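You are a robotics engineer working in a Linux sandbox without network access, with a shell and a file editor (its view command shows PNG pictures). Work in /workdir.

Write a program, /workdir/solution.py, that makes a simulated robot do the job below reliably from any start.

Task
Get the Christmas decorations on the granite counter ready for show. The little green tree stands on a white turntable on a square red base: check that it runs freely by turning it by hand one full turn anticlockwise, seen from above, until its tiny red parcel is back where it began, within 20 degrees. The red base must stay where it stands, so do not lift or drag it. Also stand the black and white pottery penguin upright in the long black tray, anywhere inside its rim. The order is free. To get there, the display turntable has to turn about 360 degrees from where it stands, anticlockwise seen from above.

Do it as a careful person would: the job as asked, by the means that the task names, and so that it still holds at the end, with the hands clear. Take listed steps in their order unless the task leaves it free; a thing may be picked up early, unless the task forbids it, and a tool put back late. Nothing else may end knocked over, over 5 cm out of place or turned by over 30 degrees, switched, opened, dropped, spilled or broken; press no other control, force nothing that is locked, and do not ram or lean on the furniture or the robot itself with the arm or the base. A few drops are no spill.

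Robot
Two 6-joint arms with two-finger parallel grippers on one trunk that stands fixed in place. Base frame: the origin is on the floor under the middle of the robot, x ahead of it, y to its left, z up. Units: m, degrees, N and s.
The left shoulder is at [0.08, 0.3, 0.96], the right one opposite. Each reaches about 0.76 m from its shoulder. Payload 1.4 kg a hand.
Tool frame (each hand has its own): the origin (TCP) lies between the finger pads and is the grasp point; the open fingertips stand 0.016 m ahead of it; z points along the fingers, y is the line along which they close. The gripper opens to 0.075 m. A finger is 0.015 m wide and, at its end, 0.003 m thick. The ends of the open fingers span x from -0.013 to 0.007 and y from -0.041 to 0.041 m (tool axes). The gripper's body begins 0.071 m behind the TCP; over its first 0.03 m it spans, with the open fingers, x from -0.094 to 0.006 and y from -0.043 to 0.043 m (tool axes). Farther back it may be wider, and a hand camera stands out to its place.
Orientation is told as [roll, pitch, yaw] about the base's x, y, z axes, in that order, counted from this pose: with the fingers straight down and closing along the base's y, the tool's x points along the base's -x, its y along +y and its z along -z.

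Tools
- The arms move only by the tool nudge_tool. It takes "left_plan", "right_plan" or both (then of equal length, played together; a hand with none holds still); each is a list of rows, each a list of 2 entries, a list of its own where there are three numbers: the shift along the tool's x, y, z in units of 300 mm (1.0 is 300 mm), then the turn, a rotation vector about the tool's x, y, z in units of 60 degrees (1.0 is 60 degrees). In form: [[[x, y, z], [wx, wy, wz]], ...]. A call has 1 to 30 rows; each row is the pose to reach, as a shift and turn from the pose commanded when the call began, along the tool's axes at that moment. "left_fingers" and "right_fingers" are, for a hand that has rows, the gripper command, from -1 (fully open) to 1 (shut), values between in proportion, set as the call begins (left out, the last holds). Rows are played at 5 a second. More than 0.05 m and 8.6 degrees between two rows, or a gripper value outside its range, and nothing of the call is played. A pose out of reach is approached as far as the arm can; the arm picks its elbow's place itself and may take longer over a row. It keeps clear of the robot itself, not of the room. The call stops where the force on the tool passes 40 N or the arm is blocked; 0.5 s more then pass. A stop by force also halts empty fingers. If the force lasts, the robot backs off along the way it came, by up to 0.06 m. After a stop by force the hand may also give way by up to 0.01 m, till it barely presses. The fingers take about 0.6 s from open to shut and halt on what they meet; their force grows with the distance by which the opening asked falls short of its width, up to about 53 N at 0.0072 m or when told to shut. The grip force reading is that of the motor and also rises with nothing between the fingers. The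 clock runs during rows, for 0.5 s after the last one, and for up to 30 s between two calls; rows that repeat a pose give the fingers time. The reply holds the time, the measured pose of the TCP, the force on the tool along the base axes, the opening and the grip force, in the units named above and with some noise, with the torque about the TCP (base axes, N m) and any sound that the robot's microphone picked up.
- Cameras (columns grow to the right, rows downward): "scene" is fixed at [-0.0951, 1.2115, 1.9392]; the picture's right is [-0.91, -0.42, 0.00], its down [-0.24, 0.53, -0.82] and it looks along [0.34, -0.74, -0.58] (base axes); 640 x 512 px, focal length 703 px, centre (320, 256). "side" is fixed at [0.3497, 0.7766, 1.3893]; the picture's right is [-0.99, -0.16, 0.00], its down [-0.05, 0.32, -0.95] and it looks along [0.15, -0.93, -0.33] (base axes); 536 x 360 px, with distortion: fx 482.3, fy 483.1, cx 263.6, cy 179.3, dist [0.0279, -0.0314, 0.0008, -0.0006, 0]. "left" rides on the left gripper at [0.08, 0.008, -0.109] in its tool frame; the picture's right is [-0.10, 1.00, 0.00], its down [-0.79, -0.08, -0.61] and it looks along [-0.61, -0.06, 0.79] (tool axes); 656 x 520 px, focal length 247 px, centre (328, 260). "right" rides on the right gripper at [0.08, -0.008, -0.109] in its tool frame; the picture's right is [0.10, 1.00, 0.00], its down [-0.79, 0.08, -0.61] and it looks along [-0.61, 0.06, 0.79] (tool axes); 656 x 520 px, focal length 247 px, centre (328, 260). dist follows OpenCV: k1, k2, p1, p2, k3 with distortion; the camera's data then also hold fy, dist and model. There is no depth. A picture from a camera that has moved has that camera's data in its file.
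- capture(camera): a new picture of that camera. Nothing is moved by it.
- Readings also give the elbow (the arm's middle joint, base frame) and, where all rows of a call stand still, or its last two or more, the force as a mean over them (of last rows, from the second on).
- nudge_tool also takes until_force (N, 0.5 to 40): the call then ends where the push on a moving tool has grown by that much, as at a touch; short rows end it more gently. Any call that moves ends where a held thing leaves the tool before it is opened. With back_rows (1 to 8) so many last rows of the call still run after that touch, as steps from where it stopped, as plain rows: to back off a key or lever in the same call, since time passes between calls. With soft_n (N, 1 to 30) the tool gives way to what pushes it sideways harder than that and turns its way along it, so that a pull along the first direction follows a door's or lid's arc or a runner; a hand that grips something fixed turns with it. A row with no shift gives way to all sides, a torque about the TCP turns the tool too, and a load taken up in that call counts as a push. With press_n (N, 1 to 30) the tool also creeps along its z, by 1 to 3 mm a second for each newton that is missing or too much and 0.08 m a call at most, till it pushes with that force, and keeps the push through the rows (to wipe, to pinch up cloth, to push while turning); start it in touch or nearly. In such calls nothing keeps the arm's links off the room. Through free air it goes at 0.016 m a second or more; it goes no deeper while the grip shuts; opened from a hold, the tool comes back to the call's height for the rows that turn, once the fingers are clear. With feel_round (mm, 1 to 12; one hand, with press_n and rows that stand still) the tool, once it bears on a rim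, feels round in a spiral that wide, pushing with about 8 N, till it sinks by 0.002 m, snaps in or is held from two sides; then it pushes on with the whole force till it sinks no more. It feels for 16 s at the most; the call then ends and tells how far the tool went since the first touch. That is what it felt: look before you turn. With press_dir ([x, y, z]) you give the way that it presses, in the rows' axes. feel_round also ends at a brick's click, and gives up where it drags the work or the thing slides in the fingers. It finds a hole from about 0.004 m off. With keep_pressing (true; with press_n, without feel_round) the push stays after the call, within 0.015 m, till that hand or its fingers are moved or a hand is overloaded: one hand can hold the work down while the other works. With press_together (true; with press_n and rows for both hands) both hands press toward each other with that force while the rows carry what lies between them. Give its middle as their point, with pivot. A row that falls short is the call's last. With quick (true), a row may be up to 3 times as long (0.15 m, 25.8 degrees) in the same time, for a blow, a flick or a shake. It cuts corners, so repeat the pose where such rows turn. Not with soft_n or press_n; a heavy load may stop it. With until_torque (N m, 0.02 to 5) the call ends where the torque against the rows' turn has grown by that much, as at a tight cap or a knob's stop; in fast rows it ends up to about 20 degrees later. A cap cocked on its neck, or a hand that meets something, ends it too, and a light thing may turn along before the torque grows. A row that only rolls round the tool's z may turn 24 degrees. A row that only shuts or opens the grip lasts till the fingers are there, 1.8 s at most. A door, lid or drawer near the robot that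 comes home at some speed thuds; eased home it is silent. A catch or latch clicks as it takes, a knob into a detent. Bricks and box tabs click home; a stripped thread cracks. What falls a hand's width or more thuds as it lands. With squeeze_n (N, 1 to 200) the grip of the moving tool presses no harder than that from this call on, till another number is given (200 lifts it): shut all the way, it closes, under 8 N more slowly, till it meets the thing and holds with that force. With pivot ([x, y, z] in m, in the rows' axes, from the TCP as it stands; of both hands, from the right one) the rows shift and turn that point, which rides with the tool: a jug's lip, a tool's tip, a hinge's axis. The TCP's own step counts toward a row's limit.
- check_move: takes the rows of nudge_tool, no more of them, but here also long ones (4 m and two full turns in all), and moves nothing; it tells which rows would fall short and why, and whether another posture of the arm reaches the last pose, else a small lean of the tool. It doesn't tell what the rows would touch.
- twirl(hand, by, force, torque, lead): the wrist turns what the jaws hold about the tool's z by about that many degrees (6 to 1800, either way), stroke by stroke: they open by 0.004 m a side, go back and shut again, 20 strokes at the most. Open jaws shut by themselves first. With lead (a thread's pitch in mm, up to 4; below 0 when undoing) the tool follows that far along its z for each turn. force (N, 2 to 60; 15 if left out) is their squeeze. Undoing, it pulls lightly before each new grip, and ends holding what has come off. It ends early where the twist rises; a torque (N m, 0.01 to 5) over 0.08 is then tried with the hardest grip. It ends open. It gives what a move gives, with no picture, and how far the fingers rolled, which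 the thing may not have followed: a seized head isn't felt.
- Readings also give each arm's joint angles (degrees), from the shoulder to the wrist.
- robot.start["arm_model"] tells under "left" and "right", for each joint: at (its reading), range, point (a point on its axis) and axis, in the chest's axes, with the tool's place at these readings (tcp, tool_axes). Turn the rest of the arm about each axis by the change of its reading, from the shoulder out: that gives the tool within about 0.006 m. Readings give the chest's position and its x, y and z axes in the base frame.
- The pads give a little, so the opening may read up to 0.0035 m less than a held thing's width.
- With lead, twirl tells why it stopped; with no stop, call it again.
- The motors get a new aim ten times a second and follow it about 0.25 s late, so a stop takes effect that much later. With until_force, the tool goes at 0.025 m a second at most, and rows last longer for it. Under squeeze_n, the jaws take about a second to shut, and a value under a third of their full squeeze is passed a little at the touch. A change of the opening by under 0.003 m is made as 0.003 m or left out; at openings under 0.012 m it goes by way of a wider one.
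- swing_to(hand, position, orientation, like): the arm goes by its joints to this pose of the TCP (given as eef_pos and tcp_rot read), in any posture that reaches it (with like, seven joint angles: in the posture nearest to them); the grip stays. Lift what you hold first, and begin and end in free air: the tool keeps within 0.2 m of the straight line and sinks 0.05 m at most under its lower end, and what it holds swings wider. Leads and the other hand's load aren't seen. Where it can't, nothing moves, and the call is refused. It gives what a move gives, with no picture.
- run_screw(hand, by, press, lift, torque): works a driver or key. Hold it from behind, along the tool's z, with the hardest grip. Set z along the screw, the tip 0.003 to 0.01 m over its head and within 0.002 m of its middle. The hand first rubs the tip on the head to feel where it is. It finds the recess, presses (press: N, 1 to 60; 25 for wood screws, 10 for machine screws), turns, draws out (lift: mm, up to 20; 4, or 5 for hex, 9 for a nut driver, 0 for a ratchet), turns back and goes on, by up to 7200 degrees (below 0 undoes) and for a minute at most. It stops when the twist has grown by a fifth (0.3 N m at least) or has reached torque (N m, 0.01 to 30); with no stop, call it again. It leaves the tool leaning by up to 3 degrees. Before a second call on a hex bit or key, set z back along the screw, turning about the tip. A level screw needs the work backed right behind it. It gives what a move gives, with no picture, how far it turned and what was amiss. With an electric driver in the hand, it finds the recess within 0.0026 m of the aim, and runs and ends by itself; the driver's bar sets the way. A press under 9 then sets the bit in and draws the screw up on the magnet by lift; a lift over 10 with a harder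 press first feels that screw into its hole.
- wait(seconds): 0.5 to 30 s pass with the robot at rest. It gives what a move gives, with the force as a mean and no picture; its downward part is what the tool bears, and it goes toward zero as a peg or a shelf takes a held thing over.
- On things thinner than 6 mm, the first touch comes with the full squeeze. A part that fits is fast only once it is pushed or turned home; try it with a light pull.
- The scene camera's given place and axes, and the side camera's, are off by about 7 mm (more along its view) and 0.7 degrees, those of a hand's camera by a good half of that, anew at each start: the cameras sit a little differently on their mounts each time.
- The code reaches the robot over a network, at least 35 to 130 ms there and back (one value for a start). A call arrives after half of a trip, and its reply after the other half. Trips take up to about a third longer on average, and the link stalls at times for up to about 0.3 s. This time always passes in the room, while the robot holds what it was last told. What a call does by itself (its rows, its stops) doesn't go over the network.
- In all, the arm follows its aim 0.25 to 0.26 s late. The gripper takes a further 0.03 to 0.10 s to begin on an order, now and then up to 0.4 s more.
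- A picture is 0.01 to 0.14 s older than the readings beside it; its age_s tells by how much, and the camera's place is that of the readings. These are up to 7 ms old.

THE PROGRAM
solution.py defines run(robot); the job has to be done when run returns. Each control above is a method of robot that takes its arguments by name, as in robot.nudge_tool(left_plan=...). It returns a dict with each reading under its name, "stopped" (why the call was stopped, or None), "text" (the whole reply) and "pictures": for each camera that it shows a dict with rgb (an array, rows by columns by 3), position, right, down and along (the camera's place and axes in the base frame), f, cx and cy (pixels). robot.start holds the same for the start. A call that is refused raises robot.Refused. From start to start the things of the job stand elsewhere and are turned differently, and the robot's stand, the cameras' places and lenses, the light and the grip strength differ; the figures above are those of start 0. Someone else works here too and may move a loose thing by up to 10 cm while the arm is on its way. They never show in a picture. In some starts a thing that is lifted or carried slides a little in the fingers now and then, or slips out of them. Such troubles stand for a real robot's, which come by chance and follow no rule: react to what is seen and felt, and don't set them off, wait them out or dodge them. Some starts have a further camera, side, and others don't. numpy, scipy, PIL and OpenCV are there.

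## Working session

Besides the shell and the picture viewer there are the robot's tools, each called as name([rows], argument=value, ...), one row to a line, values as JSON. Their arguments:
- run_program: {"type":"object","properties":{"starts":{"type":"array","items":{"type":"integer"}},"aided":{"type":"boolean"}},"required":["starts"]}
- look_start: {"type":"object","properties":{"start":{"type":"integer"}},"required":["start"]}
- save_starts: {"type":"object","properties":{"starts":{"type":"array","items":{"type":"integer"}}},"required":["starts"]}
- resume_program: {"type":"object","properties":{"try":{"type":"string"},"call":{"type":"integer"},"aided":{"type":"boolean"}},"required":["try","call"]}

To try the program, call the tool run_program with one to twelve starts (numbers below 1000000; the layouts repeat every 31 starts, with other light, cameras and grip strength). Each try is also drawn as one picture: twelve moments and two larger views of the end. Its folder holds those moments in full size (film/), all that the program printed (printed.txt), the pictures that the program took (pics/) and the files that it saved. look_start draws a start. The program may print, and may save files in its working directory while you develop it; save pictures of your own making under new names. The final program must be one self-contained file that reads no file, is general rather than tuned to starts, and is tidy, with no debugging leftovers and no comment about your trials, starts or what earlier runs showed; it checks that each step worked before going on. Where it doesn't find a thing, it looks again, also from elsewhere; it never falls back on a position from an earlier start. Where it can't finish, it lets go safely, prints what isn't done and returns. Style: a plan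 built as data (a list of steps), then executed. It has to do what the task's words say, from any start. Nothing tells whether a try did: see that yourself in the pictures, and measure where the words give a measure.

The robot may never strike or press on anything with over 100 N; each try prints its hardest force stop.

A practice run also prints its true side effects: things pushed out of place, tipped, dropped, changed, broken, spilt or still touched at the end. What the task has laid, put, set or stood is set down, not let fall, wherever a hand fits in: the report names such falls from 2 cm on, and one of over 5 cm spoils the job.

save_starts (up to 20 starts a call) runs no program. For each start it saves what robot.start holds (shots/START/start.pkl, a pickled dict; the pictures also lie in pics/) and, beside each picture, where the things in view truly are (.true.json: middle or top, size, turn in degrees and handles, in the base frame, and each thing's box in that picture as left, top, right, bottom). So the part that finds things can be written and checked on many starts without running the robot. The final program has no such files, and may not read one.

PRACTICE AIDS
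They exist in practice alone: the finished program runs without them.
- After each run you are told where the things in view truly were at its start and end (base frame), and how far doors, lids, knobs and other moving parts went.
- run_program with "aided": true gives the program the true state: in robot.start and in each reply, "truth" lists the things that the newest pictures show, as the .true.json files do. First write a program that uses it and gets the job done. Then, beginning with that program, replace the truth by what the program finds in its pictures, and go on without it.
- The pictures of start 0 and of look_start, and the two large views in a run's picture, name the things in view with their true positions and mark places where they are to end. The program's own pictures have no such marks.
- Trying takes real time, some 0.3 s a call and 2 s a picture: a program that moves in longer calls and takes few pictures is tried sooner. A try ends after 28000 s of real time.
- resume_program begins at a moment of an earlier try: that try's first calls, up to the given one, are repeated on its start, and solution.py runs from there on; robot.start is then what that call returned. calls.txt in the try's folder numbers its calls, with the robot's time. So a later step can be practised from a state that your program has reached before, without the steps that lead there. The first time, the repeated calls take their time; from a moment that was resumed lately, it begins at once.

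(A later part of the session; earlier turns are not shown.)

```bash
cd /workdir && cat src/a_geometry.py src/b_things.py src/c_vision.py
```

```text
"""Turn the little tree's turntable once round and stand the penguin in the tray.

The arm's own readings are only good to a few centimetres, so every contact is guided by the
camera on the same hand: the outline of each thing's shape is fitted to its picture.
Lengths are in metres and angles in degrees.
"""
from collections import namedtuple
from itertools import takewhile

import cv2
import numpy as np
from scipy.ndimage import map_coordinates
from scipy.optimize import least_squares
from scipy.spatial.transform import Rotation


class Trouble(Exception):
    """A step did not have the result that it should have."""


# ---------------------------------------------------------------- geometry

UP = np.array([0.0, 0.0, 1.0])
FINGERS_DOWN = np.diag([-1.0, 1.0, -1.0])
PER_DEGREE = 0.005      # the shift that counts as much as a turn by one degree


class Pose(namedtuple("Pose", "p R")):
    """A frame: its origin p, and its axes as the columns of R."""

    def to_base(self, points):
        return self.p + np.asarray(points) @ self.R.T

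    def to_local(self, points):
        return (np.asarray(points) - self.p) @ self.R

    def shifted(self, by):
        return Pose(self.p + by, self.R)

    def toward(self, other, share):
        return Pose(self.p + share * (other.p - self.p), turn(share * turn_between(self.R, other.R)) @ self.R)

    def distance(self, other):
        return max(np.linalg.norm(other.p - self.p), PER_DEGREE * np.degrees(np.linalg.norm(turn_between(self.R, other.R))))

    def carrying(self, inner):
        """The pose of something whose pose in this frame is `inner`."""
        return Pose(self.to_base(inner.p), self.R @ inner.R)

    def inverse(self):
        return Pose(-self.p @ self.R, self.R.T)

    def squared(self):
        """The frame, turned about its own z axis to face the way that the robot does."""
        return Pose(self.p, self.R @ yaw(-bearing(self.R[:, 0])))


def turn(vector):
    return Rotation.from_rotvec(vector).as_matrix()


def turn_between(first, second):
    return Rotation.from_matrix(second @ first.T).as_rotvec()


def yaw(angle):
    return turn(np.radians(angle) * UP)


def heading(angle):
    return np.array([np.cos(np.radians(angle)), np.sin(np.radians(angle)), 0.0])


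def bearing(vector):
    return np.degrees(np.arctan2(vector[1], vector[0]))


def wrap(angle):
    return (angle + 180) % 360 - 180


def normalised(vectors):
    return vectors / (np.linalg.norm(vectors, axis=-1, keepdims=True) + 1e-12)


def tool_axes(angles):
    return Rotation.from_euler("xyz", angles, degrees=True).as_matrix() @ FINGERS_DOWN


def pointing(azimuth, dip):
    """Tool axes with the fingers toward azimuth, dip below the level, and the camera beneath."""
    return tool_axes([0, dip - 90, azimuth])


def lathe(profile, corners=36):
    spokes = np.array([heading(a) for a in np.arange(corners) * 360 / corners])
    return np.vstack([radius * spokes + height * UP for radius, height in profile])


def rounded_plate(half_x, half_y, radius, height):
    corners = lathe([(radius, height)], 16) @ yaw(11.25).T
    return corners + np.sign(corners) * [half_x - radius, half_y - radius, 0]


def ball(radius, height):
    angles = np.radians(np.linspace(-90, 90, 17))
    return lathe(zip(radius * np.cos(angles), height + radius * np.sin(angles)), 24)


def grid(xs, ys, zs):
    return np.array([[x, y, z] for x in xs for y in ys for z in zs], float)


def both_sides(points):
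    return np.vstack([points, np.asarray(points) * [1, -1, 1]])


# ---------------------------------------------------------------- what the things look like

# parts:  convex pieces, each with the colour in which its outline shows; on one axis, later ones hide earlier ones
# probes: points that must (True) or must not (False) have a colour; those of a round thing
#         are given with x along the line of sight
# anchor: a point that has the first probes' colour, and the pixel stride of the search for it
# repeat: the turn about its axis after which the thing's outline is the same again
# blocks: boxes, by two opposite corners, that the hand has to keep out of
Thing = namedtuple("Thing", "name parts probes anchor stride round repeat blocks")

COUNTER_HEIGHT = 0.934
COUNTER_TOP = grid(np.linspace(0.58, 0.8, 16), np.linspace(-0.3, 0.5, 60), [COUNTER_HEIGHT])

DISC_TOP = 0.0578
DISC = lathe([(0.055, 0.052), (0.055, DISC_TOP)], 48)
CONES = [(0.0328, 0.0696, 0.125), (0.026, 0.0997, 0.1435), (0.0173, 0.1276, 0.160)]  # radius, foot, tip
TREE = [lathe([(radius, foot), (0, tip)], 48) for radius, foot, tip in CONES]
RED_BASE = np.vstack([rounded_plate(0.0594, 0.0594, 0.003, 0.0082), rounded_plate(0.0594, 0.0594, 0.003, 0.047),
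                      rounded_plate(0.0585, 0.0585, 0.0021, 0.0491), rounded_plate(0.0565, 0.0565, 0.0005, 0.05)])
DISPLAY = Thing(
    "tree display",
    parts=[(RED_BASE, "red"), (DISC, "white")] + [(cone, "green") for cone in TREE],
    probes=[(both_sides([[0, 0.021, 0.076], [0, 0.008, 0.085], [0, 0.015, 0.105], [0, 0.008, 0.133]]), "green", True),
            (both_sides([[0, 0.042, 0.085], [0, 0.034, 0.11], [0, 0.023, 0.14], [0, 0.004, 0.175]]), "green", False),
            (grid([-0.058], [-0.04, 0, 0.04], [0.015, 0.035]), "red", True),
            (grid([-0.046], [-0.012, 0, 0.012], [DISC_TOP]), "red", False),
            (grid([-0.046], [-0.012, 0, 0.012], [DISC_TOP]), "green", False)],
    anchor=[0, 0, 0.09], stride=4, round=True, repeat=90,
    blocks=[([-half, -half, 0], [half, half, top]) for half, top in ((0.072, 0.08), (0.042, 0.12), (0.028, 0.17))])

# The parcels' corners, in the turntable's frame with the red one on its x axis.
PARCELS = {"red": grid([0.0315, 0.045], [-0.006, 0.006], [DISC_TOP, 0.0695]),
           "gold": grid([-0.028, -0.018], [0.030, 0.040], [DISC_TOP, 0.0665])}

# The penguin faces along its x axis.
HEAD_RADIUS = 0.0202
HEAD = np.array([0, 0, 0.1008])
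BEAK_TIP = np.array([0.033, 0, 0.0995])
BEAK = np.vstack([grid([0.02], [-0.004, 0.004], [0.0955, 0.1035]), BEAK_TIP])
BODY = lathe([(0.0225, 0), (0.0278, 0.008), (0.0295, 0.02), (0.0303, 0.04), (0.0278, 0.055), (0.0254, 0.068), (0.0189, 0.083)])
BELLY = both_sides([[0.0252, 0.0102, 0.0626], [0.0276, 0.015, 0.0387], [0.0293, 0.0079, 0.0204],
                    [0.0279, 0.003, 0.0656], [0.0338, 0.003, 0.0403], [0.0305, 0.003, 0.0193]])
WING = np.vstack([lathe([(1, 0)], 8) * size + middle for size, middle in (
    ([0.0027, 0.002, 0], [0, 0.0258, 0.0735]), ([0.0033, 0.0013, 0], [0, 0.038, 0.0512]),
    ([0.0027, 0.0029, 0], [0, 0.0365, 0.028]))])
FOOT = grid([0.014, 0.036], [0.005, 0.02], [0.0015, 0.0065])
SCARF = lathe([(0.0224, 0.081), (0.0224, 0.0881), (0.017, 0.0881)], 24).reshape(3, 24, 3)[:, :4].reshape(-1, 3)
PENGUIN = Thing(
    "penguin",
    parts=[(BODY, "glossy"), (ball(HEAD_RADIUS, HEAD[2]), "glossy"), (WING, "glossy"), (WING * [1, -1, 1], "glossy"),
           (BELLY, "white"), (BEAK, None), (FOOT, None), (FOOT * [1, -1, 1], None)]
    + [(SCARF @ yaw(angle).T, "red") for angle in range(0, 360, 45)],
    probes=[(both_sides([[-0.021, 0.004, 0.0835], [-0.017, 0.012, 0.0835], [-0.011, 0.017, 0.0835],
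                         [-0.006, 0.0195, 0.0845]]), "red", True),
            (both_sides([[0, 0.025, 0.0845], [0, 0.028, 0.0845]]), "red", False),
            (both_sides([[-0.022, 0.01, 0.071], [-0.016, 0.006, 0.098]]), "red", False),
            (both_sides([[0, 0.012, 0.1], [0, 0.007, 0.112]]), "pied", True),
            (grid([0], [-0.018, 0, 0.018], [0.02, 0.035, 0.05]), "pied", True),
            (both_sides([[0, 0.004, 0.131], [0, 0.021, 0.12], [0, 0.028, 0.1], [0, 0.035, 0.085],
                         [0, 0.046, 0.06], [0, 0.04, 0.015]]), "pied", False)],
    anchor=[-0.021, 0, 0.0835], stride=2, round=True, repeat=360, blocks=[])

# Lying in the black tray it has next to no outline, and is known by its scarf, belly, feet and beak.
FALLEN_PENGUIN = PENGUIN._replace(
    name="fallen penguin",
    parts=[(points, colour or "orange") for points, colour in PENGUIN.parts],
    blocks=[([-0.033, -0.036, 0], [0.036, 0.036, 0.06])])

TRAY_FLOOR, TRAY_RIM = 0.004, 0.022
TRAY_INSIDE = np.array([0.193, 0.053])
TRAY = Thing(
    "tray",
    parts=[(np.vstack([rounded_plate(0.194, 0.055, 0.014, 0.001), rounded_plate(0.2, 0.06, 0.02, 0.02),
                       rounded_plate(0.2, 0.06, 0.02, TRAY_RIM)]), "black")],
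    probes=[(grid(np.linspace(-0.15, 0.15, 5), [-0.025, 0.025], [0.011]), "black", True),
            (grid(np.linspace(-0.18, 0.18, 7), [-0.05, 0.05], [0.011]), "black", True),
            (grid([-0.185, 0.185], [-0.04, 0, 0.04], [0.011]), "black", True),
            (grid(np.linspace(-0.18, 0.18, 9), [-0.09], [0.011]), "black", False),
            (grid(np.linspace(-0.18, 0.18, 9), [0.09], [0.011]), "black", False),
            (grid([-0.23, 0.23], [-0.04, 0, 0.04], [0.011]), "black", False)],
    anchor=[0, 0, 0.011], stride=7, round=False, repeat=180,
    blocks=[([-1, -1, -1], [1, 1, 0]), ([-0.2, -0.06, 0], [0.2, 0.06, TRAY_FLOOR]),
            ([-0.208, -0.068, 0], [0.208, -0.045, TRAY_RIM]), ([-0.208, 0.045, 0], [0.208, 0.068, TRAY_RIM]),
            ([-0.208, -0.068, 0], [-0.185, 0.068, TRAY_RIM]), ([0.185, -0.068, 0], [0.208, 0.068, TRAY_RIM])])

# The front of an upright that divides the shelves behind the tray; its x axis points into them.
POST_SIDE = 0.0235
POST = Thing(
    "shelves' post",
    parts=[(grid([0], [-POST_SIDE, POST_SIDE], [0, 0.32]), "wood")],
    probes=[(grid([0], [-0.016, 0, 0.016], [0.008, 0.02, 0.04, 0.08, 0.14, 0.2]), "wood", True),
            (grid([0], [-0.034], [0.015, 0.05, 0.09, 0.14, 0.2]), "wood", False),
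            (grid([0], [0.034], [0.015, 0.05, 0.09, 0.14, 0.2]), "wood", False),
            (grid([0], [-0.016, 0, 0.016], [-0.008, -0.02]), "wood", False)],
    anchor=[0, 0, 0.04], stride=4, round=False, repeat=360, blocks=[([-0.008, -POST_SIDE, 0], [0.3, POST_SIDE, 0.4])])

# A finger's outline as its hand's camera sees it, in the tool frame with the gripper shut.
FINGER_EDGE = np.array([[-0.0399, 0, -0.0348], [-0.0177, 0, 0.0001], [-0.0049, 0, 0.0144], [0.0053, 0, 0.0142],
                        [0.0069, 0.0021, 0.0133], [0.0084, 0.0061, -0.0159], [0.0089, 0.0202, -0.0508]])
FINGER = np.vstack([FINGER_EDGE, grid([-0.06, 0.011], [0, 0.028], [-0.062])])
GRIPPER_BODY = grid([-0.094, 0.012], [-0.045, 0.045], [-0.058, -0.14])
PAD = np.array([-0.003, 0, 0.001])      # the middle of the finger pads
PAD_CORNER = FINGER_EDGE[3]             # their foremost corner on the camera's side

# The hand as balls, each a middle and a radius: one finger of the shut gripper, then body, wrist and camera.
FINGER_BALLS = np.array([[0, 0, 0.012, 0.004], [0, 0, -0.002, 0.005], [0, 0, -0.016, 0.007],
                         [-0.008, 0, -0.033, 0.013], [-0.015, 0, -0.051, 0.02], [-0.015, 0, -0.062, 0.02]])
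BODY_BALLS = np.array([[-0.04, 0, -0.09, 0.048], [-0.03, 0, -0.16, 0.05], [-0.03, 0, -0.23, 0.05], [0.085, 0, -0.115, 0.02]])


# ---------------------------------------------------------------- seeing

Sighting = namedtuple("Sighting", "pose quality length")     # the share of the outline that fits, and its length


def ramp(values, low, high):
    return np.clip((values - low) / (high - low), 0, 1)


class View:
    """A picture, taken from a camera whose axes are the picture's right, down and along."""

    def __init__(self, picture, camera, in_front=()):
        self.camera = camera
        self.focal = picture["f"]
        self.centre = np.array([picture["cx"], picture["cy"]]) - 0.5
        self.rgb = np.asarray(picture["rgb"])[..., :3].astype(np.float32)
        self.size = np.array(self.rgb.shape[1::-1])
        self.hidden = cv2.dilate(self.silhouette(in_front), np.ones((7, 7), np.uint8)) > 0
        r, g, b = cv2.split(cv2.GaussianBlur(self.rgb, (0, 0), 0.7))
        log_r, log_g, log_b = np.log([r + 10, g + 10, b + 10])
        granite = self.project(COUNTER_TOP)
        granite = granite[self.shows(granite)]
        warmth, wood = (tint / max(np.percentile(self.pick(tint, granite) if len(granite) > 30 else tint, 60), 10)
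                        for tint in (r - b, (r + g) / 2 - b / 2))
        white = ramp(b / np.median(g[~self.hidden]), 1.3, 2.2) * ramp(log_b - log_r, -0.65, -0.45)
        red, green = ramp(log_r - 2 * log_g + log_b, 0.2, 0.55), ramp(log_g - log_r, 0, 0.2)
        black = ramp(warmth, 0.85, 0.5) * (1 - green)
        self.colours = {"red": red, "green": green, "black": black, "pied": np.maximum(black, white) * (1 - red),
                        "wood": ramp(cv2.GaussianBlur(wood, (0, 0), 1.5), 1.2, 1.7),
                        "gold": ramp(log_g - log_b, 0.35, 0.6) * ramp(log_r - log_g, -0.1, 0.05)}
        self.contrasts = {"red": [np.maximum(r - 2 * g + b, 0)], "green": [np.maximum(2 * g - r - b, 0)], "white": [b],
                          "grey": [b - r], "orange": [r - b], "black": [40 * ramp(warmth, 0.95, 0.35)], "wood": [30 * wood],
                          "glossy": [np.maximum(70 * ramp(warmth, 1.3, 0), 50 * white), -25 * log_r]}

    def project(self, points):
        local = self.camera.to_local(points)
        return self.centre + self.focal * local[..., :2] / np.maximum(local[..., 2:], 1e-3)

    def rays(self, pixels):
        return normalised(np.column_stack([(pixels - self.centre) / self.focal, np.ones(len(pixels))]) @ self.camera.R.T)

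    def silhouette(self, solids):
        mask = np.zeros(self.size[::-1], np.uint8)
        for solid in solids:
            cv2.fillConvexPoly(mask, cv2.convexHull(np.round(self.project(solid)).astype(np.int32)), 1)
        return mask

    def pick(self, image, pixels):
        index = np.clip(np.round(pixels).astype(int), 0, self.size - 1)
        return image[index[..., 1], index[..., 0]]

    def shows(self, pixels, border=0):
        return ((pixels > border) & (pixels < self.size - 1 - border)).all(-1) & ~self.pick(self.hidden, pixels)

    def edges(self, colour, pixels, normals, reach):
        """Where the colour falls off most within reach along each normal, and how steeply."""
        steps = np.arange(-reach - 2.5, reach + 2.51, 0.5)
        line = pixels[:, None] + steps[:, None] * normals[:, None]
        values = [map_coordinates(image, [line[..., 1], line[..., 0]], order=1, mode="nearest") for image in self.contrasts[colour]]
        kernel = np.array([0.3, 0.7, 1, 1, 0, -1, -1, -0.7, -0.3]) / 3
        fall = np.lib.stride_tricks.sliding_window_view(values, len(kernel), axis=-1).dot(kernel).max(0)
        steps = steps[4:-4]
        best = np.argmax((fall * np.exp(-0.5 * (steps / (1.5 * reach)) ** 2))[:, 1:-1], axis=1) + 1
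        before, peak, after = (fall[np.arange(len(pixels)), best + k] for k in (-1, 0, 1))
        offset = steps[best] + 0.5 * np.clip(0.5 * (before - after) / np.minimum(before - 2 * peak + after, -1e-6), -1, 1)
        return pixels + normals * offset[:, None], peak


def calibrate(picture, tool, opening):
    """The hand camera's true pose in the tool frame, from where the open fingers appear in it."""
    axes = Rotation.from_matrix(np.array([picture[key] for key in ("right", "down", "along")]).T).as_matrix()
    view = View(picture, Pose(tool.to_local(picture["position"]), tool.R.T @ axes))
    counts = [14, 5, 3, 2, 7, 16]
    points = np.vstack([a + (b - a) * (np.arange(n)[:, None] + 0.5) / n
                        for a, b, n in zip(FINGER_EDGE, FINGER_EDGE[1:], counts)])
    points = both_sides(points + [0, opening / 2, 0])
    tangents = both_sides(np.repeat(np.diff(FINGER_EDGE, axis=0), counts, axis=0))
    outward = np.repeat([1, -1], sum(counts))[:, None]
    spread = np.repeat([0.006, 0.012], 3)

    def seen(model, change):
        return view.project(Pose(change[:3], turn(change[3:])).to_base(model))

    change = np.zeros(6)
    for reach in (22, 16, 10, 6, 4, 3, 2, 2):
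        pixels = seen(points, change)
        normals = normalised(seen(points + 0.01 * tangents, change) - pixels)[:, ::-1] * [1, -1] * outward
        targets, strength = view.edges("grey", pixels, normals, reach)
        clear = strength > 15
        change = least_squares(lambda x: np.r_[((seen(points, x) - targets) * normals).sum(1)[clear], x / spread],
                               change, loss="cauchy", f_scale=0.3 * reach, x_scale=1e-3).x
    if np.mean(clear & (np.linalg.norm(targets - pixels, axis=1) < 1)) < 0.5:
        return view.camera
    fingers = Pose(change[:3], turn(change[3:]))
    return Pose(fingers.to_local(view.camera.p), fingers.R.T @ view.camera.R)


def outline(view, thing, pose):
    """The thing's visible outline: for each part its colour, points on it and outward normals."""
    eye = pose.to_local(view.camera.p)
    parts = sorted(thing.parts, key=lambda part: round(part[0].mean(0) @ np.minimum(eye, [np.inf, np.inf, 0]), 6))
    labels = np.full(view.size[::-1], -1, np.int8)
    hulls = []
    for k, (points, _) in enumerate(parts):
        pixels = np.clip(view.project(pose.to_base(points)), -3000, 3000)
        order = cv2.convexHull(pixels.astype(np.float32), returnPoints=False)[:, 0]
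        cv2.fillConvexPoly(labels, np.round(pixels[order] * 16).astype(np.int32), k, shift=4)
        hulls.append((points[order], pixels[order]))
    for k, (points, corners) in enumerate(hulls):
        colour = parts[k][1]
        sides = np.roll(corners, -1, axis=0) - corners
        lengths = np.linalg.norm(sides, axis=1) + 1e-9
        starts = np.r_[0, np.cumsum(lengths)]
        marks = np.arange(1.5, starts[-1], 3.0)
        side = np.searchsorted(starts, marks, "right") - 1
        share = ((marks - starts[side]) / lengths[side])[:, None]
        samples = points[side] + share * (np.roll(points, -1, axis=0) - points)[side]
        pixels = view.project(pose.to_base(samples))
        normals = normalised(sides[side])[:, ::-1] * [1, -1]
        normals *= np.sign(((pixels - corners.mean(0)) * normals).sum(1))[:, None]
        beyond = view.pick(labels, pixels + 2 * normals)
        alike = [i for i, part in enumerate(parts) if part[1] == colour]
        keep = (view.shows(pixels, 4) & (view.pick(labels, pixels - 1.5 * normals) == k)
                & (beyond < k) & ~np.isin(beyond, alike))
        if colour and keep.any():
            yield colour, samples[keep], normals[keep]


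def fit(view, thing, guess, reaches, shift=0.02, lean=4.0, spin=10.0):
    """Lay the thing's outline on the picture's edges, about within shift, lean and spin of the guess."""
    spread = np.r_[np.broadcast_to(shift, 3), np.radians([lean, lean, spin])]
    change, quality = np.zeros(6), 0.0

    def posed(x):
        return Pose(guess.p + x[:3], guess.R @ turn(x[3:]))

    def misfit(x):
        return ((view.project(posed(x).to_base(points)) - targets) * normals).sum(1)

    for reach in reaches:
        found = [(samples, out, *view.edges(colour, view.project(posed(change).to_base(samples)), out, reach))
                 for colour, samples, out in outline(view, thing, posed(change))]
        if sum(len(part[0]) for part in found) < 20:
            return Sighting(guess, 0.0, 0.0)
        points, normals, targets, strength = (np.concatenate(column) for column in zip(*found))
        clear = strength > 6
        for _ in range(4):
            error = misfit(change)
            slope = np.stack([(misfit(change + 1e-6 * e) - error) / 1e-6 for e in np.eye(6)], axis=1)
            weight = clear / (1 + (error / (0.3 * reach)) ** 2) / max(1, 0.5 * reach) ** 2
            change = change - np.linalg.solve(slope.T @ (weight[:, None] * slope) + np.diag(spread ** -2.0),
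                                              slope.T @ (weight * error) + change / spread ** 2)
        quality = np.mean(clear & (np.abs(error) < 1.5))
    return Sighting(posed(change), quality, len(points) * np.linalg.norm(view.camera.to_local(posed(change).to_base(thing.anchor))))


def facing(rays, axis):
    """Frames with z along the axis and x as nearly along each ray as can be."""
    across = normalised(np.cross(axis, rays))
    return np.stack([np.cross(across, axis), across, np.broadcast_to(axis, across.shape)], axis=-1)


def likeness(view, thing, origins, frames):
    """From 0 to 1 for each pose: how well the colours at the thing's probes agree."""
    score = np.ones(len(origins))
    for k, (points, colour, wanted) in enumerate(thing.probes):
        pixels = view.project(origins[:, None] + points @ frames.transpose(0, 2, 1))
        shown = view.shows(pixels)
        agree = view.pick(view.colours[colour], pixels)
        agree = np.where(shown, agree if wanted else 1 - agree, 0.3 if k == 0 else 0.6)
        score *= agree.mean(1)
    return score


def likeness_at(view, thing, pose):
    ray = pose.to_base(thing.anchor) - view.camera.p
    frames = facing(ray[None], pose.R[:, 2]) if thing.round else pose.R[None]
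    return likeness(view, thing, pose.p[None], frames)[0]


def candidates(view, thing, near, within):
    """The few poses on the counter whose colours agree best."""
    usable = (view.colours[thing.probes[0][1]] > 0.5) & ~view.hidden
    rays = view.rays(np.argwhere(usable[::thing.stride, ::thing.stride])[:, ::-1] * thing.stride)
    ranges = 0.09 * 1.05 ** np.arange(44)
    anchors = view.camera.p + rays[:, None] * ranges[:, None]
    ray, step = np.nonzero((np.abs(anchors[..., 2] - thing.anchor[2] - COUNTER_HEIGHT) < 0.025 + 0.08 * ranges)
                           & (np.linalg.norm((anchors - near)[..., :2], axis=-1) < within + 0.03))
    if not len(ray):
        return []
    choices = [facing(rays[ray], UP)] if thing.round else \
        [np.broadcast_to(yaw(a), (len(ray), 3, 3)) for a in range(0, thing.repeat, 10)]
    origins = [anchors[ray, step] - frames @ thing.anchor for frames in choices]
    scores = np.concatenate([likeness(view, thing, *each) for each in zip(origins, choices)])
    origins, frames, best = np.concatenate(origins), np.concatenate(choices), []
    while len(best) < 3 and scores.max() > 0.12:
        k = np.argmax(scores)
        best.append(Pose(origins[k], frames[k]))
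        scores[np.linalg.norm(origins - origins[k], axis=1) < 0.03] = 0
    return best


def merit(sighting):
    return sighting.length * sighting.quality ** 2


def track(view, thing, expected, within):
    """The pose of a thing that is turned as expected but may seem shifted, going by its outline alone."""
    shifts = grid(*[np.linspace(-0.6, 0.6, 3) * within] * 3)
    best = max((fit(view, thing, expected.shifted(shift), (14, 9, 6, 4, 3, 2, 2), lean=2, spin=4) for shift in shifts), key=merit)
    if best.quality < 0.26:
        raise Trouble(f"the {thing.name} is no longer where it was")
    return best.pose


def follow(view, thing, expected, quality=0.3, **leeway):
    """The thing's pose if it is very nearly where it is expected, or None."""
    sighting = max((fit(view, thing, expected, wide + (9, 6, 4, 3, 2, 2), **leeway) for wide in ((), (20, 14))),
                   key=lambda s: s.quality)
    return sighting.pose if sighting.quality > quality and likeness_at(view, thing, sighting.pose) > 0.12 else None


def find(view, thing, near=UP, within=np.inf):
    """The thing's pose, sought all over the picture or within a distance of a point, or None."""
    trials = [(spin, (10, 7, 5, 3, 2)) for spin in range(0, thing.repeat, 30)] if thing.round else \
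        [(0, wide + (9, 6, 4, 3, 2)) for wide in ((), (16, 12))]
    sightings = [fit(view, thing, Pose(pose.p, pose.R @ yaw(spin)), reaches, spin=15)
                 for pose in candidates(view, thing, near, within) for spin, reaches in trials]
    sightings = [s for s in sightings if s.quality > 0.4 and likeness_at(view, thing, s.pose) > 0.15]
    if not sightings:
        return None
    return max(sightings, key=lambda s: merit(s) * likeness_at(view, thing, s.pose)).pose


def parcel_angle(view, display):
    """The red parcel's bearing on the display, from both parcels against the disc and the tree, or None."""
    tree = view.silhouette([display.to_base(cone) for cone in TREE]) > 0
    backdrop = cv2.erode(view.silhouette([display.to_base(DISC)]) | tree, np.ones((3, 3), np.uint8)) & ~view.hidden
    eye = display.to_local(view.camera.p)
    angles = np.arange(0, 360, 1.5)
    score = np.zeros(len(angles))
    for colour, parcel in PARCELS.items():
        before = (backdrop * (2 * view.colours[colour] - 1)).astype(np.float32)
        behind = before * ~tree
        for k, angle in enumerate(angles):
            corners = parcel @ yaw(angle).T
            middle = corners.mean(0)
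            evidence = before if (eye - middle)[:2] @ middle[:2] > 0 else behind
            mask = view.silhouette([display.to_base(corners)])
            score[k] += cv2.mean(evidence, mask)[0] * cv2.countNonZero(mask)
    if score.max() < 0.15 * (0.012 * view.focal / np.linalg.norm(eye)) ** 2:
        return None
    best = angles[np.argmax(score)]
    offsets = wrap(angles - best)
    return best + np.average(offsets, weights=np.maximum(score - 0.8 * score.max(), 0) * (abs(offsets) < 30))


def standing_on(view, penguin, plane, height):
    """The penguin fitted anew as standing at a height in the plane's frame, which fixes its range."""
    eye, head = plane.to_local(view.camera.p), plane.to_local(penguin.to_base(HEAD))
    foot = eye + (head - eye) * (height + HEAD[2] - eye[2]) / (head[2] - eye[2]) - HEAD
    guess = Pose(plane.to_base(foot), plane.R @ yaw(bearing(plane.R.T @ penguin.R[:, 0])))
    return fit(view, PENGUIN, guess, (4, 3, 2, 2), shift=(0.02, 0.02, 0.001), lean=1).pose


def lying_by(view, tray):
    """The penguin lying in or by the tray, or None; it is sought in every direction from the largest patches of scarf."""
    _, _, sizes, patches = cv2.connectedComponentsWithStats(((view.colours["red"] > 0.5) & ~view.hidden).astype(np.uint8))
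    eye, rays = tray.to_local(view.camera.p), view.rays(patches) @ tray.R
    ranges = (0.05 - eye[2]) / rays[:, 2]
    scarves, areas = eye + rays * ranges[:, None], sizes[:, cv2.CC_STAT_AREA] * (ranges / view.focal) ** 2
    likely = (ranges > 0) & (areas < 0.001) & np.all(np.abs(scarves[:, :2]) < [0.22, 0.15], axis=1)
    frames = [(scarves[k], facing(rays[k], heading(angle)))
              for k in sorted(np.flatnonzero(likely), key=areas.item)[-3:] for angle in range(0, 360, 20)]
    guesses = [tray.carrying(Pose(scarf - R @ PENGUIN.anchor, R @ yaw(spin))) for scarf, R in frames for spin in range(0, 360, 40)]
    rough = sorted((fit(view, FALLEN_PENGUIN, guess, (10, 6, 4), shift=0.01, lean=8, spin=15) for guess in guesses), key=merit)
    fine = [fit(view, FALLEN_PENGUIN, sighting.pose, (9, 6, 4, 3, 2, 2), lean=8, spin=15) for sighting in rough[-12:]]
    fine = [sighting for sighting in fine if sighting.quality > 0.52]
    return max(fine, key=merit).pose if fine else None


def post_near(view, counter, point):
    """The upright on the counter within a hand's length of the point, or None; in doubt, it is taken to be the nearer."""
    sightings = []
    for ahead in np.linspace(-0.12, 0.12, 9):
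        feet = counter.to_base(counter.to_local(point) * [1, 1, 0] + grid([ahead], np.arange(-0.15, 0.15, 0.005), [0]))
        guess = Pose(feet[np.argmax(likeness(view, POST, feet, np.broadcast_to(counter.R, (len(feet), 3, 3))))], counter.R)
        sightings.append(fit(view, POST, guess, (9, 6, 4, 3, 2, 2), shift=(0.02, 0.02, 0.001), lean=2, spin=1))
    best = max(sightings, key=lambda s: s.quality - 2 * s.pose.p[0])
    return best.pose if best.quality > 0.7 and likeness_at(view, POST, best.pose) > 0.15 else None
```

```bash
cd /workdir && cat src/d_arm.py src/e_turn.py
```

```text
# ---------------------------------------------------------------- the arms

FULL_OPENING = 0.075
JOINTS = [0, 1, 3, 4, 5, 6]     # the readings that belong to the six joints
STRAIGHTEST_ELBOW = 30           # any straighter, and the hand's height is poorly controlled
FRICTION = np.array([0.2, 0.85, 0.75, 0.6, 0.45, 0.3])     # by how much each soft joint trails its aim
LOOKOUT_DIP = 41                # shows the counter's front edge, with the fingertips above anything on it
CLOSE = 0.025                   # how far a thing may seem to shift between two looks from close by


class Arm:
    """One arm with its gripper and camera. `aim` is the pose last commanded, `tool` the one read."""

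    def __init__(self, cell, side):
        self.cell, self.side = cell, side
        model = cell.readings["arm_model"][side]
        chest = np.array(cell.readings["chest position"])
        self.rest_joints = np.array(model["at"])[JOINTS]
        self.limits = np.array(model["range"])[JOINTS].T
        self.pivots = np.array(model["point"])[JOINTS] + chest
        self.axes = normalised(np.array(model["axis"])[JOINTS])
        self.rest_tool = Pose(np.array(model["tcp"]) + chest, Rotation.from_matrix(np.array(model["tool_axes"]).T).as_matrix())
        self.aim = self.tool
        self.mount = calibrate(cell.readings["pictures"][side], self.tool, self.opening)

    @property
    def tool(self):
        return Pose(np.array(self.cell.readings[self.side + "_eef_pos"]), tool_axes(self.cell.readings[self.side + "_tcp_rot"]))

    @property
    def opening(self):
        return self.cell.readings[self.side + "_width"]

    @property
    def joints(self):
        return np.array(self.cell.readings[self.side + "_joint angles"])[JOINTS]

    def azimuth_to(self, point):
        return bearing(point - self.pivots[0])

    def chain(self, joints):
        """The tool's pose at these joint angles, and a point on each joint's axis and its direction."""
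        link, pivots, axes = Pose(np.zeros(3), np.eye(3)), [], []
        for pivot, axis, R in zip(self.pivots, self.axes, turn(self.axes * np.radians(joints - self.rest_joints)[:, None])):
            pivots.append(link.to_base(pivot))
            axes.append(link.R @ axis)
            link = Pose(link.to_base(pivot - R @ pivot), link.R @ R)
        return link.carrying(self.rest_tool), np.array(pivots), np.array(axes)

    def solve(self, pose):
        """Joint angles that reach the pose, or None."""
        joints = np.array([0.0, 40, 80, 0, 90, 0])
        for _ in range(40):
            tool, pivots, axes = self.chain(joints)
            error = np.r_[pose.p - tool.p, 0.2 * turn_between(tool.R, pose.R)]
            if np.linalg.norm(error) < 4e-4:
                return joints
            slope = np.hstack([np.cross(axes, tool.p - pivots), 0.2 * axes]).T
            step = np.degrees(np.linalg.solve(slope.T @ slope + 1e-4 * np.eye(6), slope.T @ error))
            joints = np.clip(joints + step * min(1, 20 / np.abs(step).max()), *self.limits)
        return None

    def postures(self, poses):
        postures = [self.solve(pose) for pose in poses]
        if any(joints is None for joints in postures):
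            raise Trouble(f"the {self.side} arm can't reach where it has to go")
        return postures

    def reaches(self, *poses):
        return all(joints is not None and joints[2] > STRAIGHTEST_ELBOW for joints in map(self.solve, poses))

    def within_reach(self, pose, limit=0.03):
        """The pose, drawn toward the shoulder by a little if it has to be."""
        for back in np.linspace(0, limit, 16):
            nearer = pose.shifted(-back * heading(self.azimuth_to(pose.p)))
            if self.reaches(nearer):
                return nearer
        return pose

    def move(self, *waypoints, opening=None, pace=0.03, **options):
        """Go through the waypoints in straight lines, by at most `pace` a row and gently enough not to set the links swinging."""
        path = [self.aim]
        for goal in waypoints:
            start = path[-1]
            path += [start.toward(goal, share) for share in np.linspace(0, 1, int(start.distance(goal) / 0.01) + 2)[1:]]
        turns = np.abs(np.diff([self.joints, *self.postures(path[1:])], axis=0)).max(1)
        way = np.cumsum([0] + [max(a.distance(b), PER_DEGREE * angle, 1e-6) for a, b, angle in zip(path, path[1:], turns)])
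        if opening is not None:
            options[self.side + "_fingers"] = float(max(1 - 2 * opening / FULL_OPENING, -1))
        calls = int(np.ceil(way[-1] / pace / 25))
        speeds = np.r_[np.convolve(np.ones(int(np.ceil(way[-1] / pace / calls))), np.ones(5)), 0]
        for call in range(calls):
            marks = np.interp((call + np.cumsum(speeds) / speeds.sum()) * way[-1] / calls, way, np.arange(len(path)))
            self.play([path[int(mark)].toward(path[int(np.ceil(mark))], mark % 1) for mark in marks], options)

    def play(self, poses, options):
        rows = [[(self.aim.to_local(pose.p) / 0.3).tolist(),
                 (np.degrees(self.aim.R.T @ turn_between(self.aim.R, pose.R)) / 60).tolist()] for pose in poses]
        try:
            self.cell.readings = self.cell.robot.nudge_tool(**{self.side + "_plan": rows}, **options)
        except self.cell.robot.Refused as refusal:
            raise Trouble(f"a move was refused: {refusal}")
        stopped = self.cell.readings["stopped"]
        self.aim = self.tool if stopped else poses[-1]
        if stopped or np.linalg.norm(self.tool.p - self.aim.p) > 0.09:
            raise Trouble(f"the {self.side} arm fell short ({stopped or 'held back'})")

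    def steer(self, *waypoints, sag=0, **options):
        """Like move, but each joint's aim leads it by as much as friction and a load will hold it back."""
        postures, aims = [self.joints, *self.postures(map(self.within_reach, waypoints))], []
        for here, there in zip(postures, postures[1:]):
            lead = FRICTION * np.clip(2 * (there - here), -1, 1) - sag
            aims += [self.chain(joints + lead)[0] for joints in (here, there)]
        self.move(*aims, **options)

    def set_fingers(self, opening, **options):
        self.move(self.aim, opening=opening, **options)

    def look(self):
        tool, finger = self.tool, FINGER + [0, self.opening / 2, 0]
        picture = self.cell.robot.capture(camera=self.side)["pictures"][self.side]
        return View(picture, tool.carrying(self.mount),
                    [tool.to_base(solid) for solid in (finger, finger * [1, -1, 1], GRIPPER_BODY)])

    def look_at(self, thing, expected, within):
        """A new view and the thing's pose in it, which has to be near the one expected."""
        view = self.look()
        pose = follow(view, thing, expected) if within <= CLOSE else None
        pose = pose or find(view, thing, expected.p, within)
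        if pose is None or np.linalg.norm(pose.to_base(thing.anchor[2] * UP) - expected.to_base(thing.anchor[2] * UP)) > within:
            raise Trouble(f"the {thing.name} is no longer where it stood")
        return view, pose


class Cell:
    """The robot, its newest readings, and the places from which its hands look over the counter."""

    def __init__(self, robot):
        self.robot, self.readings = robot, robot.start
        self.left, self.right = Arm(self, "left"), Arm(self, "right")
        self.raised = set()

    def parking(self, arm):
        return Pose(np.array([0.31, 0.27 if arm is self.left else -0.21, 1.0]), pointing(0, 80))

    def lookouts(self, arm):
        places = {"left": [(0.38, 0.24, 1.15, -5), (0.40, 0.12, 1.17, -20), (0.40, 0.30, 1.12, 10)],
                  "right": [(0.38, -0.17, 1.15, 12), (0.40, -0.05, 1.17, 25), (0.41, -0.18, 1.12, 0)]}
        return [Pose(np.array(place[:3]), pointing(place[3], LOOKOUT_DIP)) for place in places[arm.side]]

    def bring(self, arm, pose, opening=0):
        """Take one hand to a pose high before the counter, with the other out of its way."""
        for other in self.raised - {arm}:
            self.park(other)
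        if arm not in self.raised:
            arm.move(self.parking(arm), opening=0)
            self.raised.add(arm)
        arm.move(pose, opening=opening)

    def park(self, arm):
        arm.move(self.lookouts(arm)[0], self.parking(arm))
        self.raised.discard(arm)

    def park_all(self):
        for arm in list(self.raised):
            self.park(arm)

    def views(self, arms, first=()):
        for arm in arms:
            for lookout in [*first, *self.lookouts(arm)]:
                self.bring(arm, lookout)
                yield arm.look()

    def seek(self, things, arms, first=()):
        """Look from one place after another till one picture shows all the things."""
        for view in self.views(arms, first):
            poses = [find(view, thing) for thing in things]
            if None not in poses:
                return view, poses
        raise Trouble("can't find the " + " and the ".join(thing.name for thing in things))


# ---------------------------------------------------------------- turning the turntable

class Turntable:
    """Pinches the tree's top tier lightly and swings the hand round it, as often as a full turn takes."""

    TIER_RADIUS, TIER_HEIGHT = CONES[-1][:2]
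    SQUEEZE = 10
    TOLERANCE = 5

    def __init__(self, cell):
        self.cell = cell
        self.arm = self.dip = self.span = self.end = None
        self.display = self.stand = self.first_angle = None
        self.turned = 0.0

    def pose(self, azimuth, back=0.0):
        """The tool's pose with the tier between the pads, or that far back from it."""
        R = self.display.R @ pointing(azimuth - bearing(self.display.R[:, 0]), self.dip)
        return Pose(self.display.to_base(self.TIER_HEIGHT * UP) - back * R[:, 2], R)

    def before_tree(self, back):
        return self.arm.within_reach(self.pose(self.end, back))

    def swing(self, tool, angle, display_at_end):
        """Go round the tree, which the arm's readings put in a slightly different place from each side."""
        around = self.display.inverse().carrying(tool)
        self.arm.steer(*[self.display.toward(display_at_end, share).carrying(Pose(np.zeros(3), yaw(share * angle))).carrying(around)
                         for share in np.linspace(0, 1, int(abs(angle) / 5) + 2)[1:]])

    def adopt(self, display):
        """Keep the frame of the square base turned the same way from one sighting to the next."""
        before = 0 if self.display is None else bearing(self.display.R[:, 0])
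        self.display = Pose(display.p, display.R @ yaw(90 * round((before - bearing(display.R[:, 0])) / 90)))

    def look(self, within=CLOSE):
        view, display = self.arm.look_at(DISPLAY, self.display, within)
        self.adopt(display)
        return view

    def find_display(self):
        _, (display,) = self.cell.seek([DISPLAY], [self.cell.left, self.cell.right])
        self.adopt(display)
        arms = [self.cell.left, self.cell.right][::1 if display.p[1] > 0 else -1]
        for self.dip, self.span in ((35, 76), (30, 76), (30, 63), (26, 63), (22, 63), (15, 47)):
            for self.arm in arms:
                middle = self.arm.azimuth_to(display.p)
                self.end = middle + self.span / 2
                if self.arm.reaches(*[self.pose(azimuth).shifted(0.026 * heading(middle))
                                      for azimuth in (self.end - self.span, self.end)]):
                    return
        raise Trouble("the turntable is out of reach")

    def reach_tree(self):
        self.cell.bring(self.arm, self.before_tree(0.13), FULL_OPENING)
        self.look(within=0.06)
        self.arm.move(self.before_tree(0.055))
        self.look()
        self.arm.move(self.pose(self.end), pace=0.012)
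        self.measure(0)
        self.stand = self.display

    def measure(self, expected):
        """Update how far the disc has turned; `expected` is the change since the last measure."""
        self.turned += expected
        angle = parcel_angle(self.look(), self.display)
        if angle is None:
            self.arm.move(self.before_tree(0.055))
            angle = parcel_angle(self.look(), self.display)
            self.arm.move(self.pose(self.end), pace=0.012)
        if angle is None:
            raise Trouble("can't make out the parcels")
        if self.first_angle is None:
            self.first_angle = angle
        self.turned += wrap(angle - self.first_angle - self.turned)

    def pinch(self):
        """Shut the fingers on the tier from both sides alike, so that the light base isn't pushed."""
        arm = self.arm
        self.look()
        aside = arm.tool.to_local(self.display.to_base(self.TIER_HEIGHT * UP))[1]
        if abs(aside) > 0.002:
            arm.move(arm.aim.shifted(aside * arm.aim.R[:, 1]))
        arm.set_fingers(0, squeeze_n=self.SQUEEZE)
        if abs(arm.opening - 2 * self.TIER_RADIUS) > 0.012:
            raise Trouble("the fingers have missed the tree's top tier")
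        self.look()

    def stroke(self, angle):
        """Swing back with open fingers, pinch, and swing forward by the angle."""
        self.swing(self.pose(self.end), -angle, self.display)
        self.pinch()
        self.swing(self.arm.tool, angle, self.stand)
        self.arm.set_fingers(FULL_OPENING)
        self.measure(angle)

    def turn_round(self):
        for _ in range(12):
            remaining = 360 - self.turned
            if abs(remaining) < self.TOLERANCE:
                return
            self.stroke(max(remaining / np.ceil(abs(remaining) / self.span), -8))
        raise Trouble(f"the turntable has turned by {self.turned:.0f} degrees")

    def check_base(self):
        shift = np.linalg.norm((self.display.p - self.stand.p)[:2])
        print(f"The turntable has turned by {self.turned:.0f} degrees; its base is {1000 * shift:.0f} mm from where it stood.")

    def withdraw(self):
        if self.arm in self.cell.raised:
            self.arm.set_fingers(FULL_OPENING)
            self.arm.steer(self.arm.tool.shifted(0.045 * UP - 0.08 * heading(bearing(self.arm.tool.R[:, 2]))), pace=0.015)
        self.cell.park_all()
```

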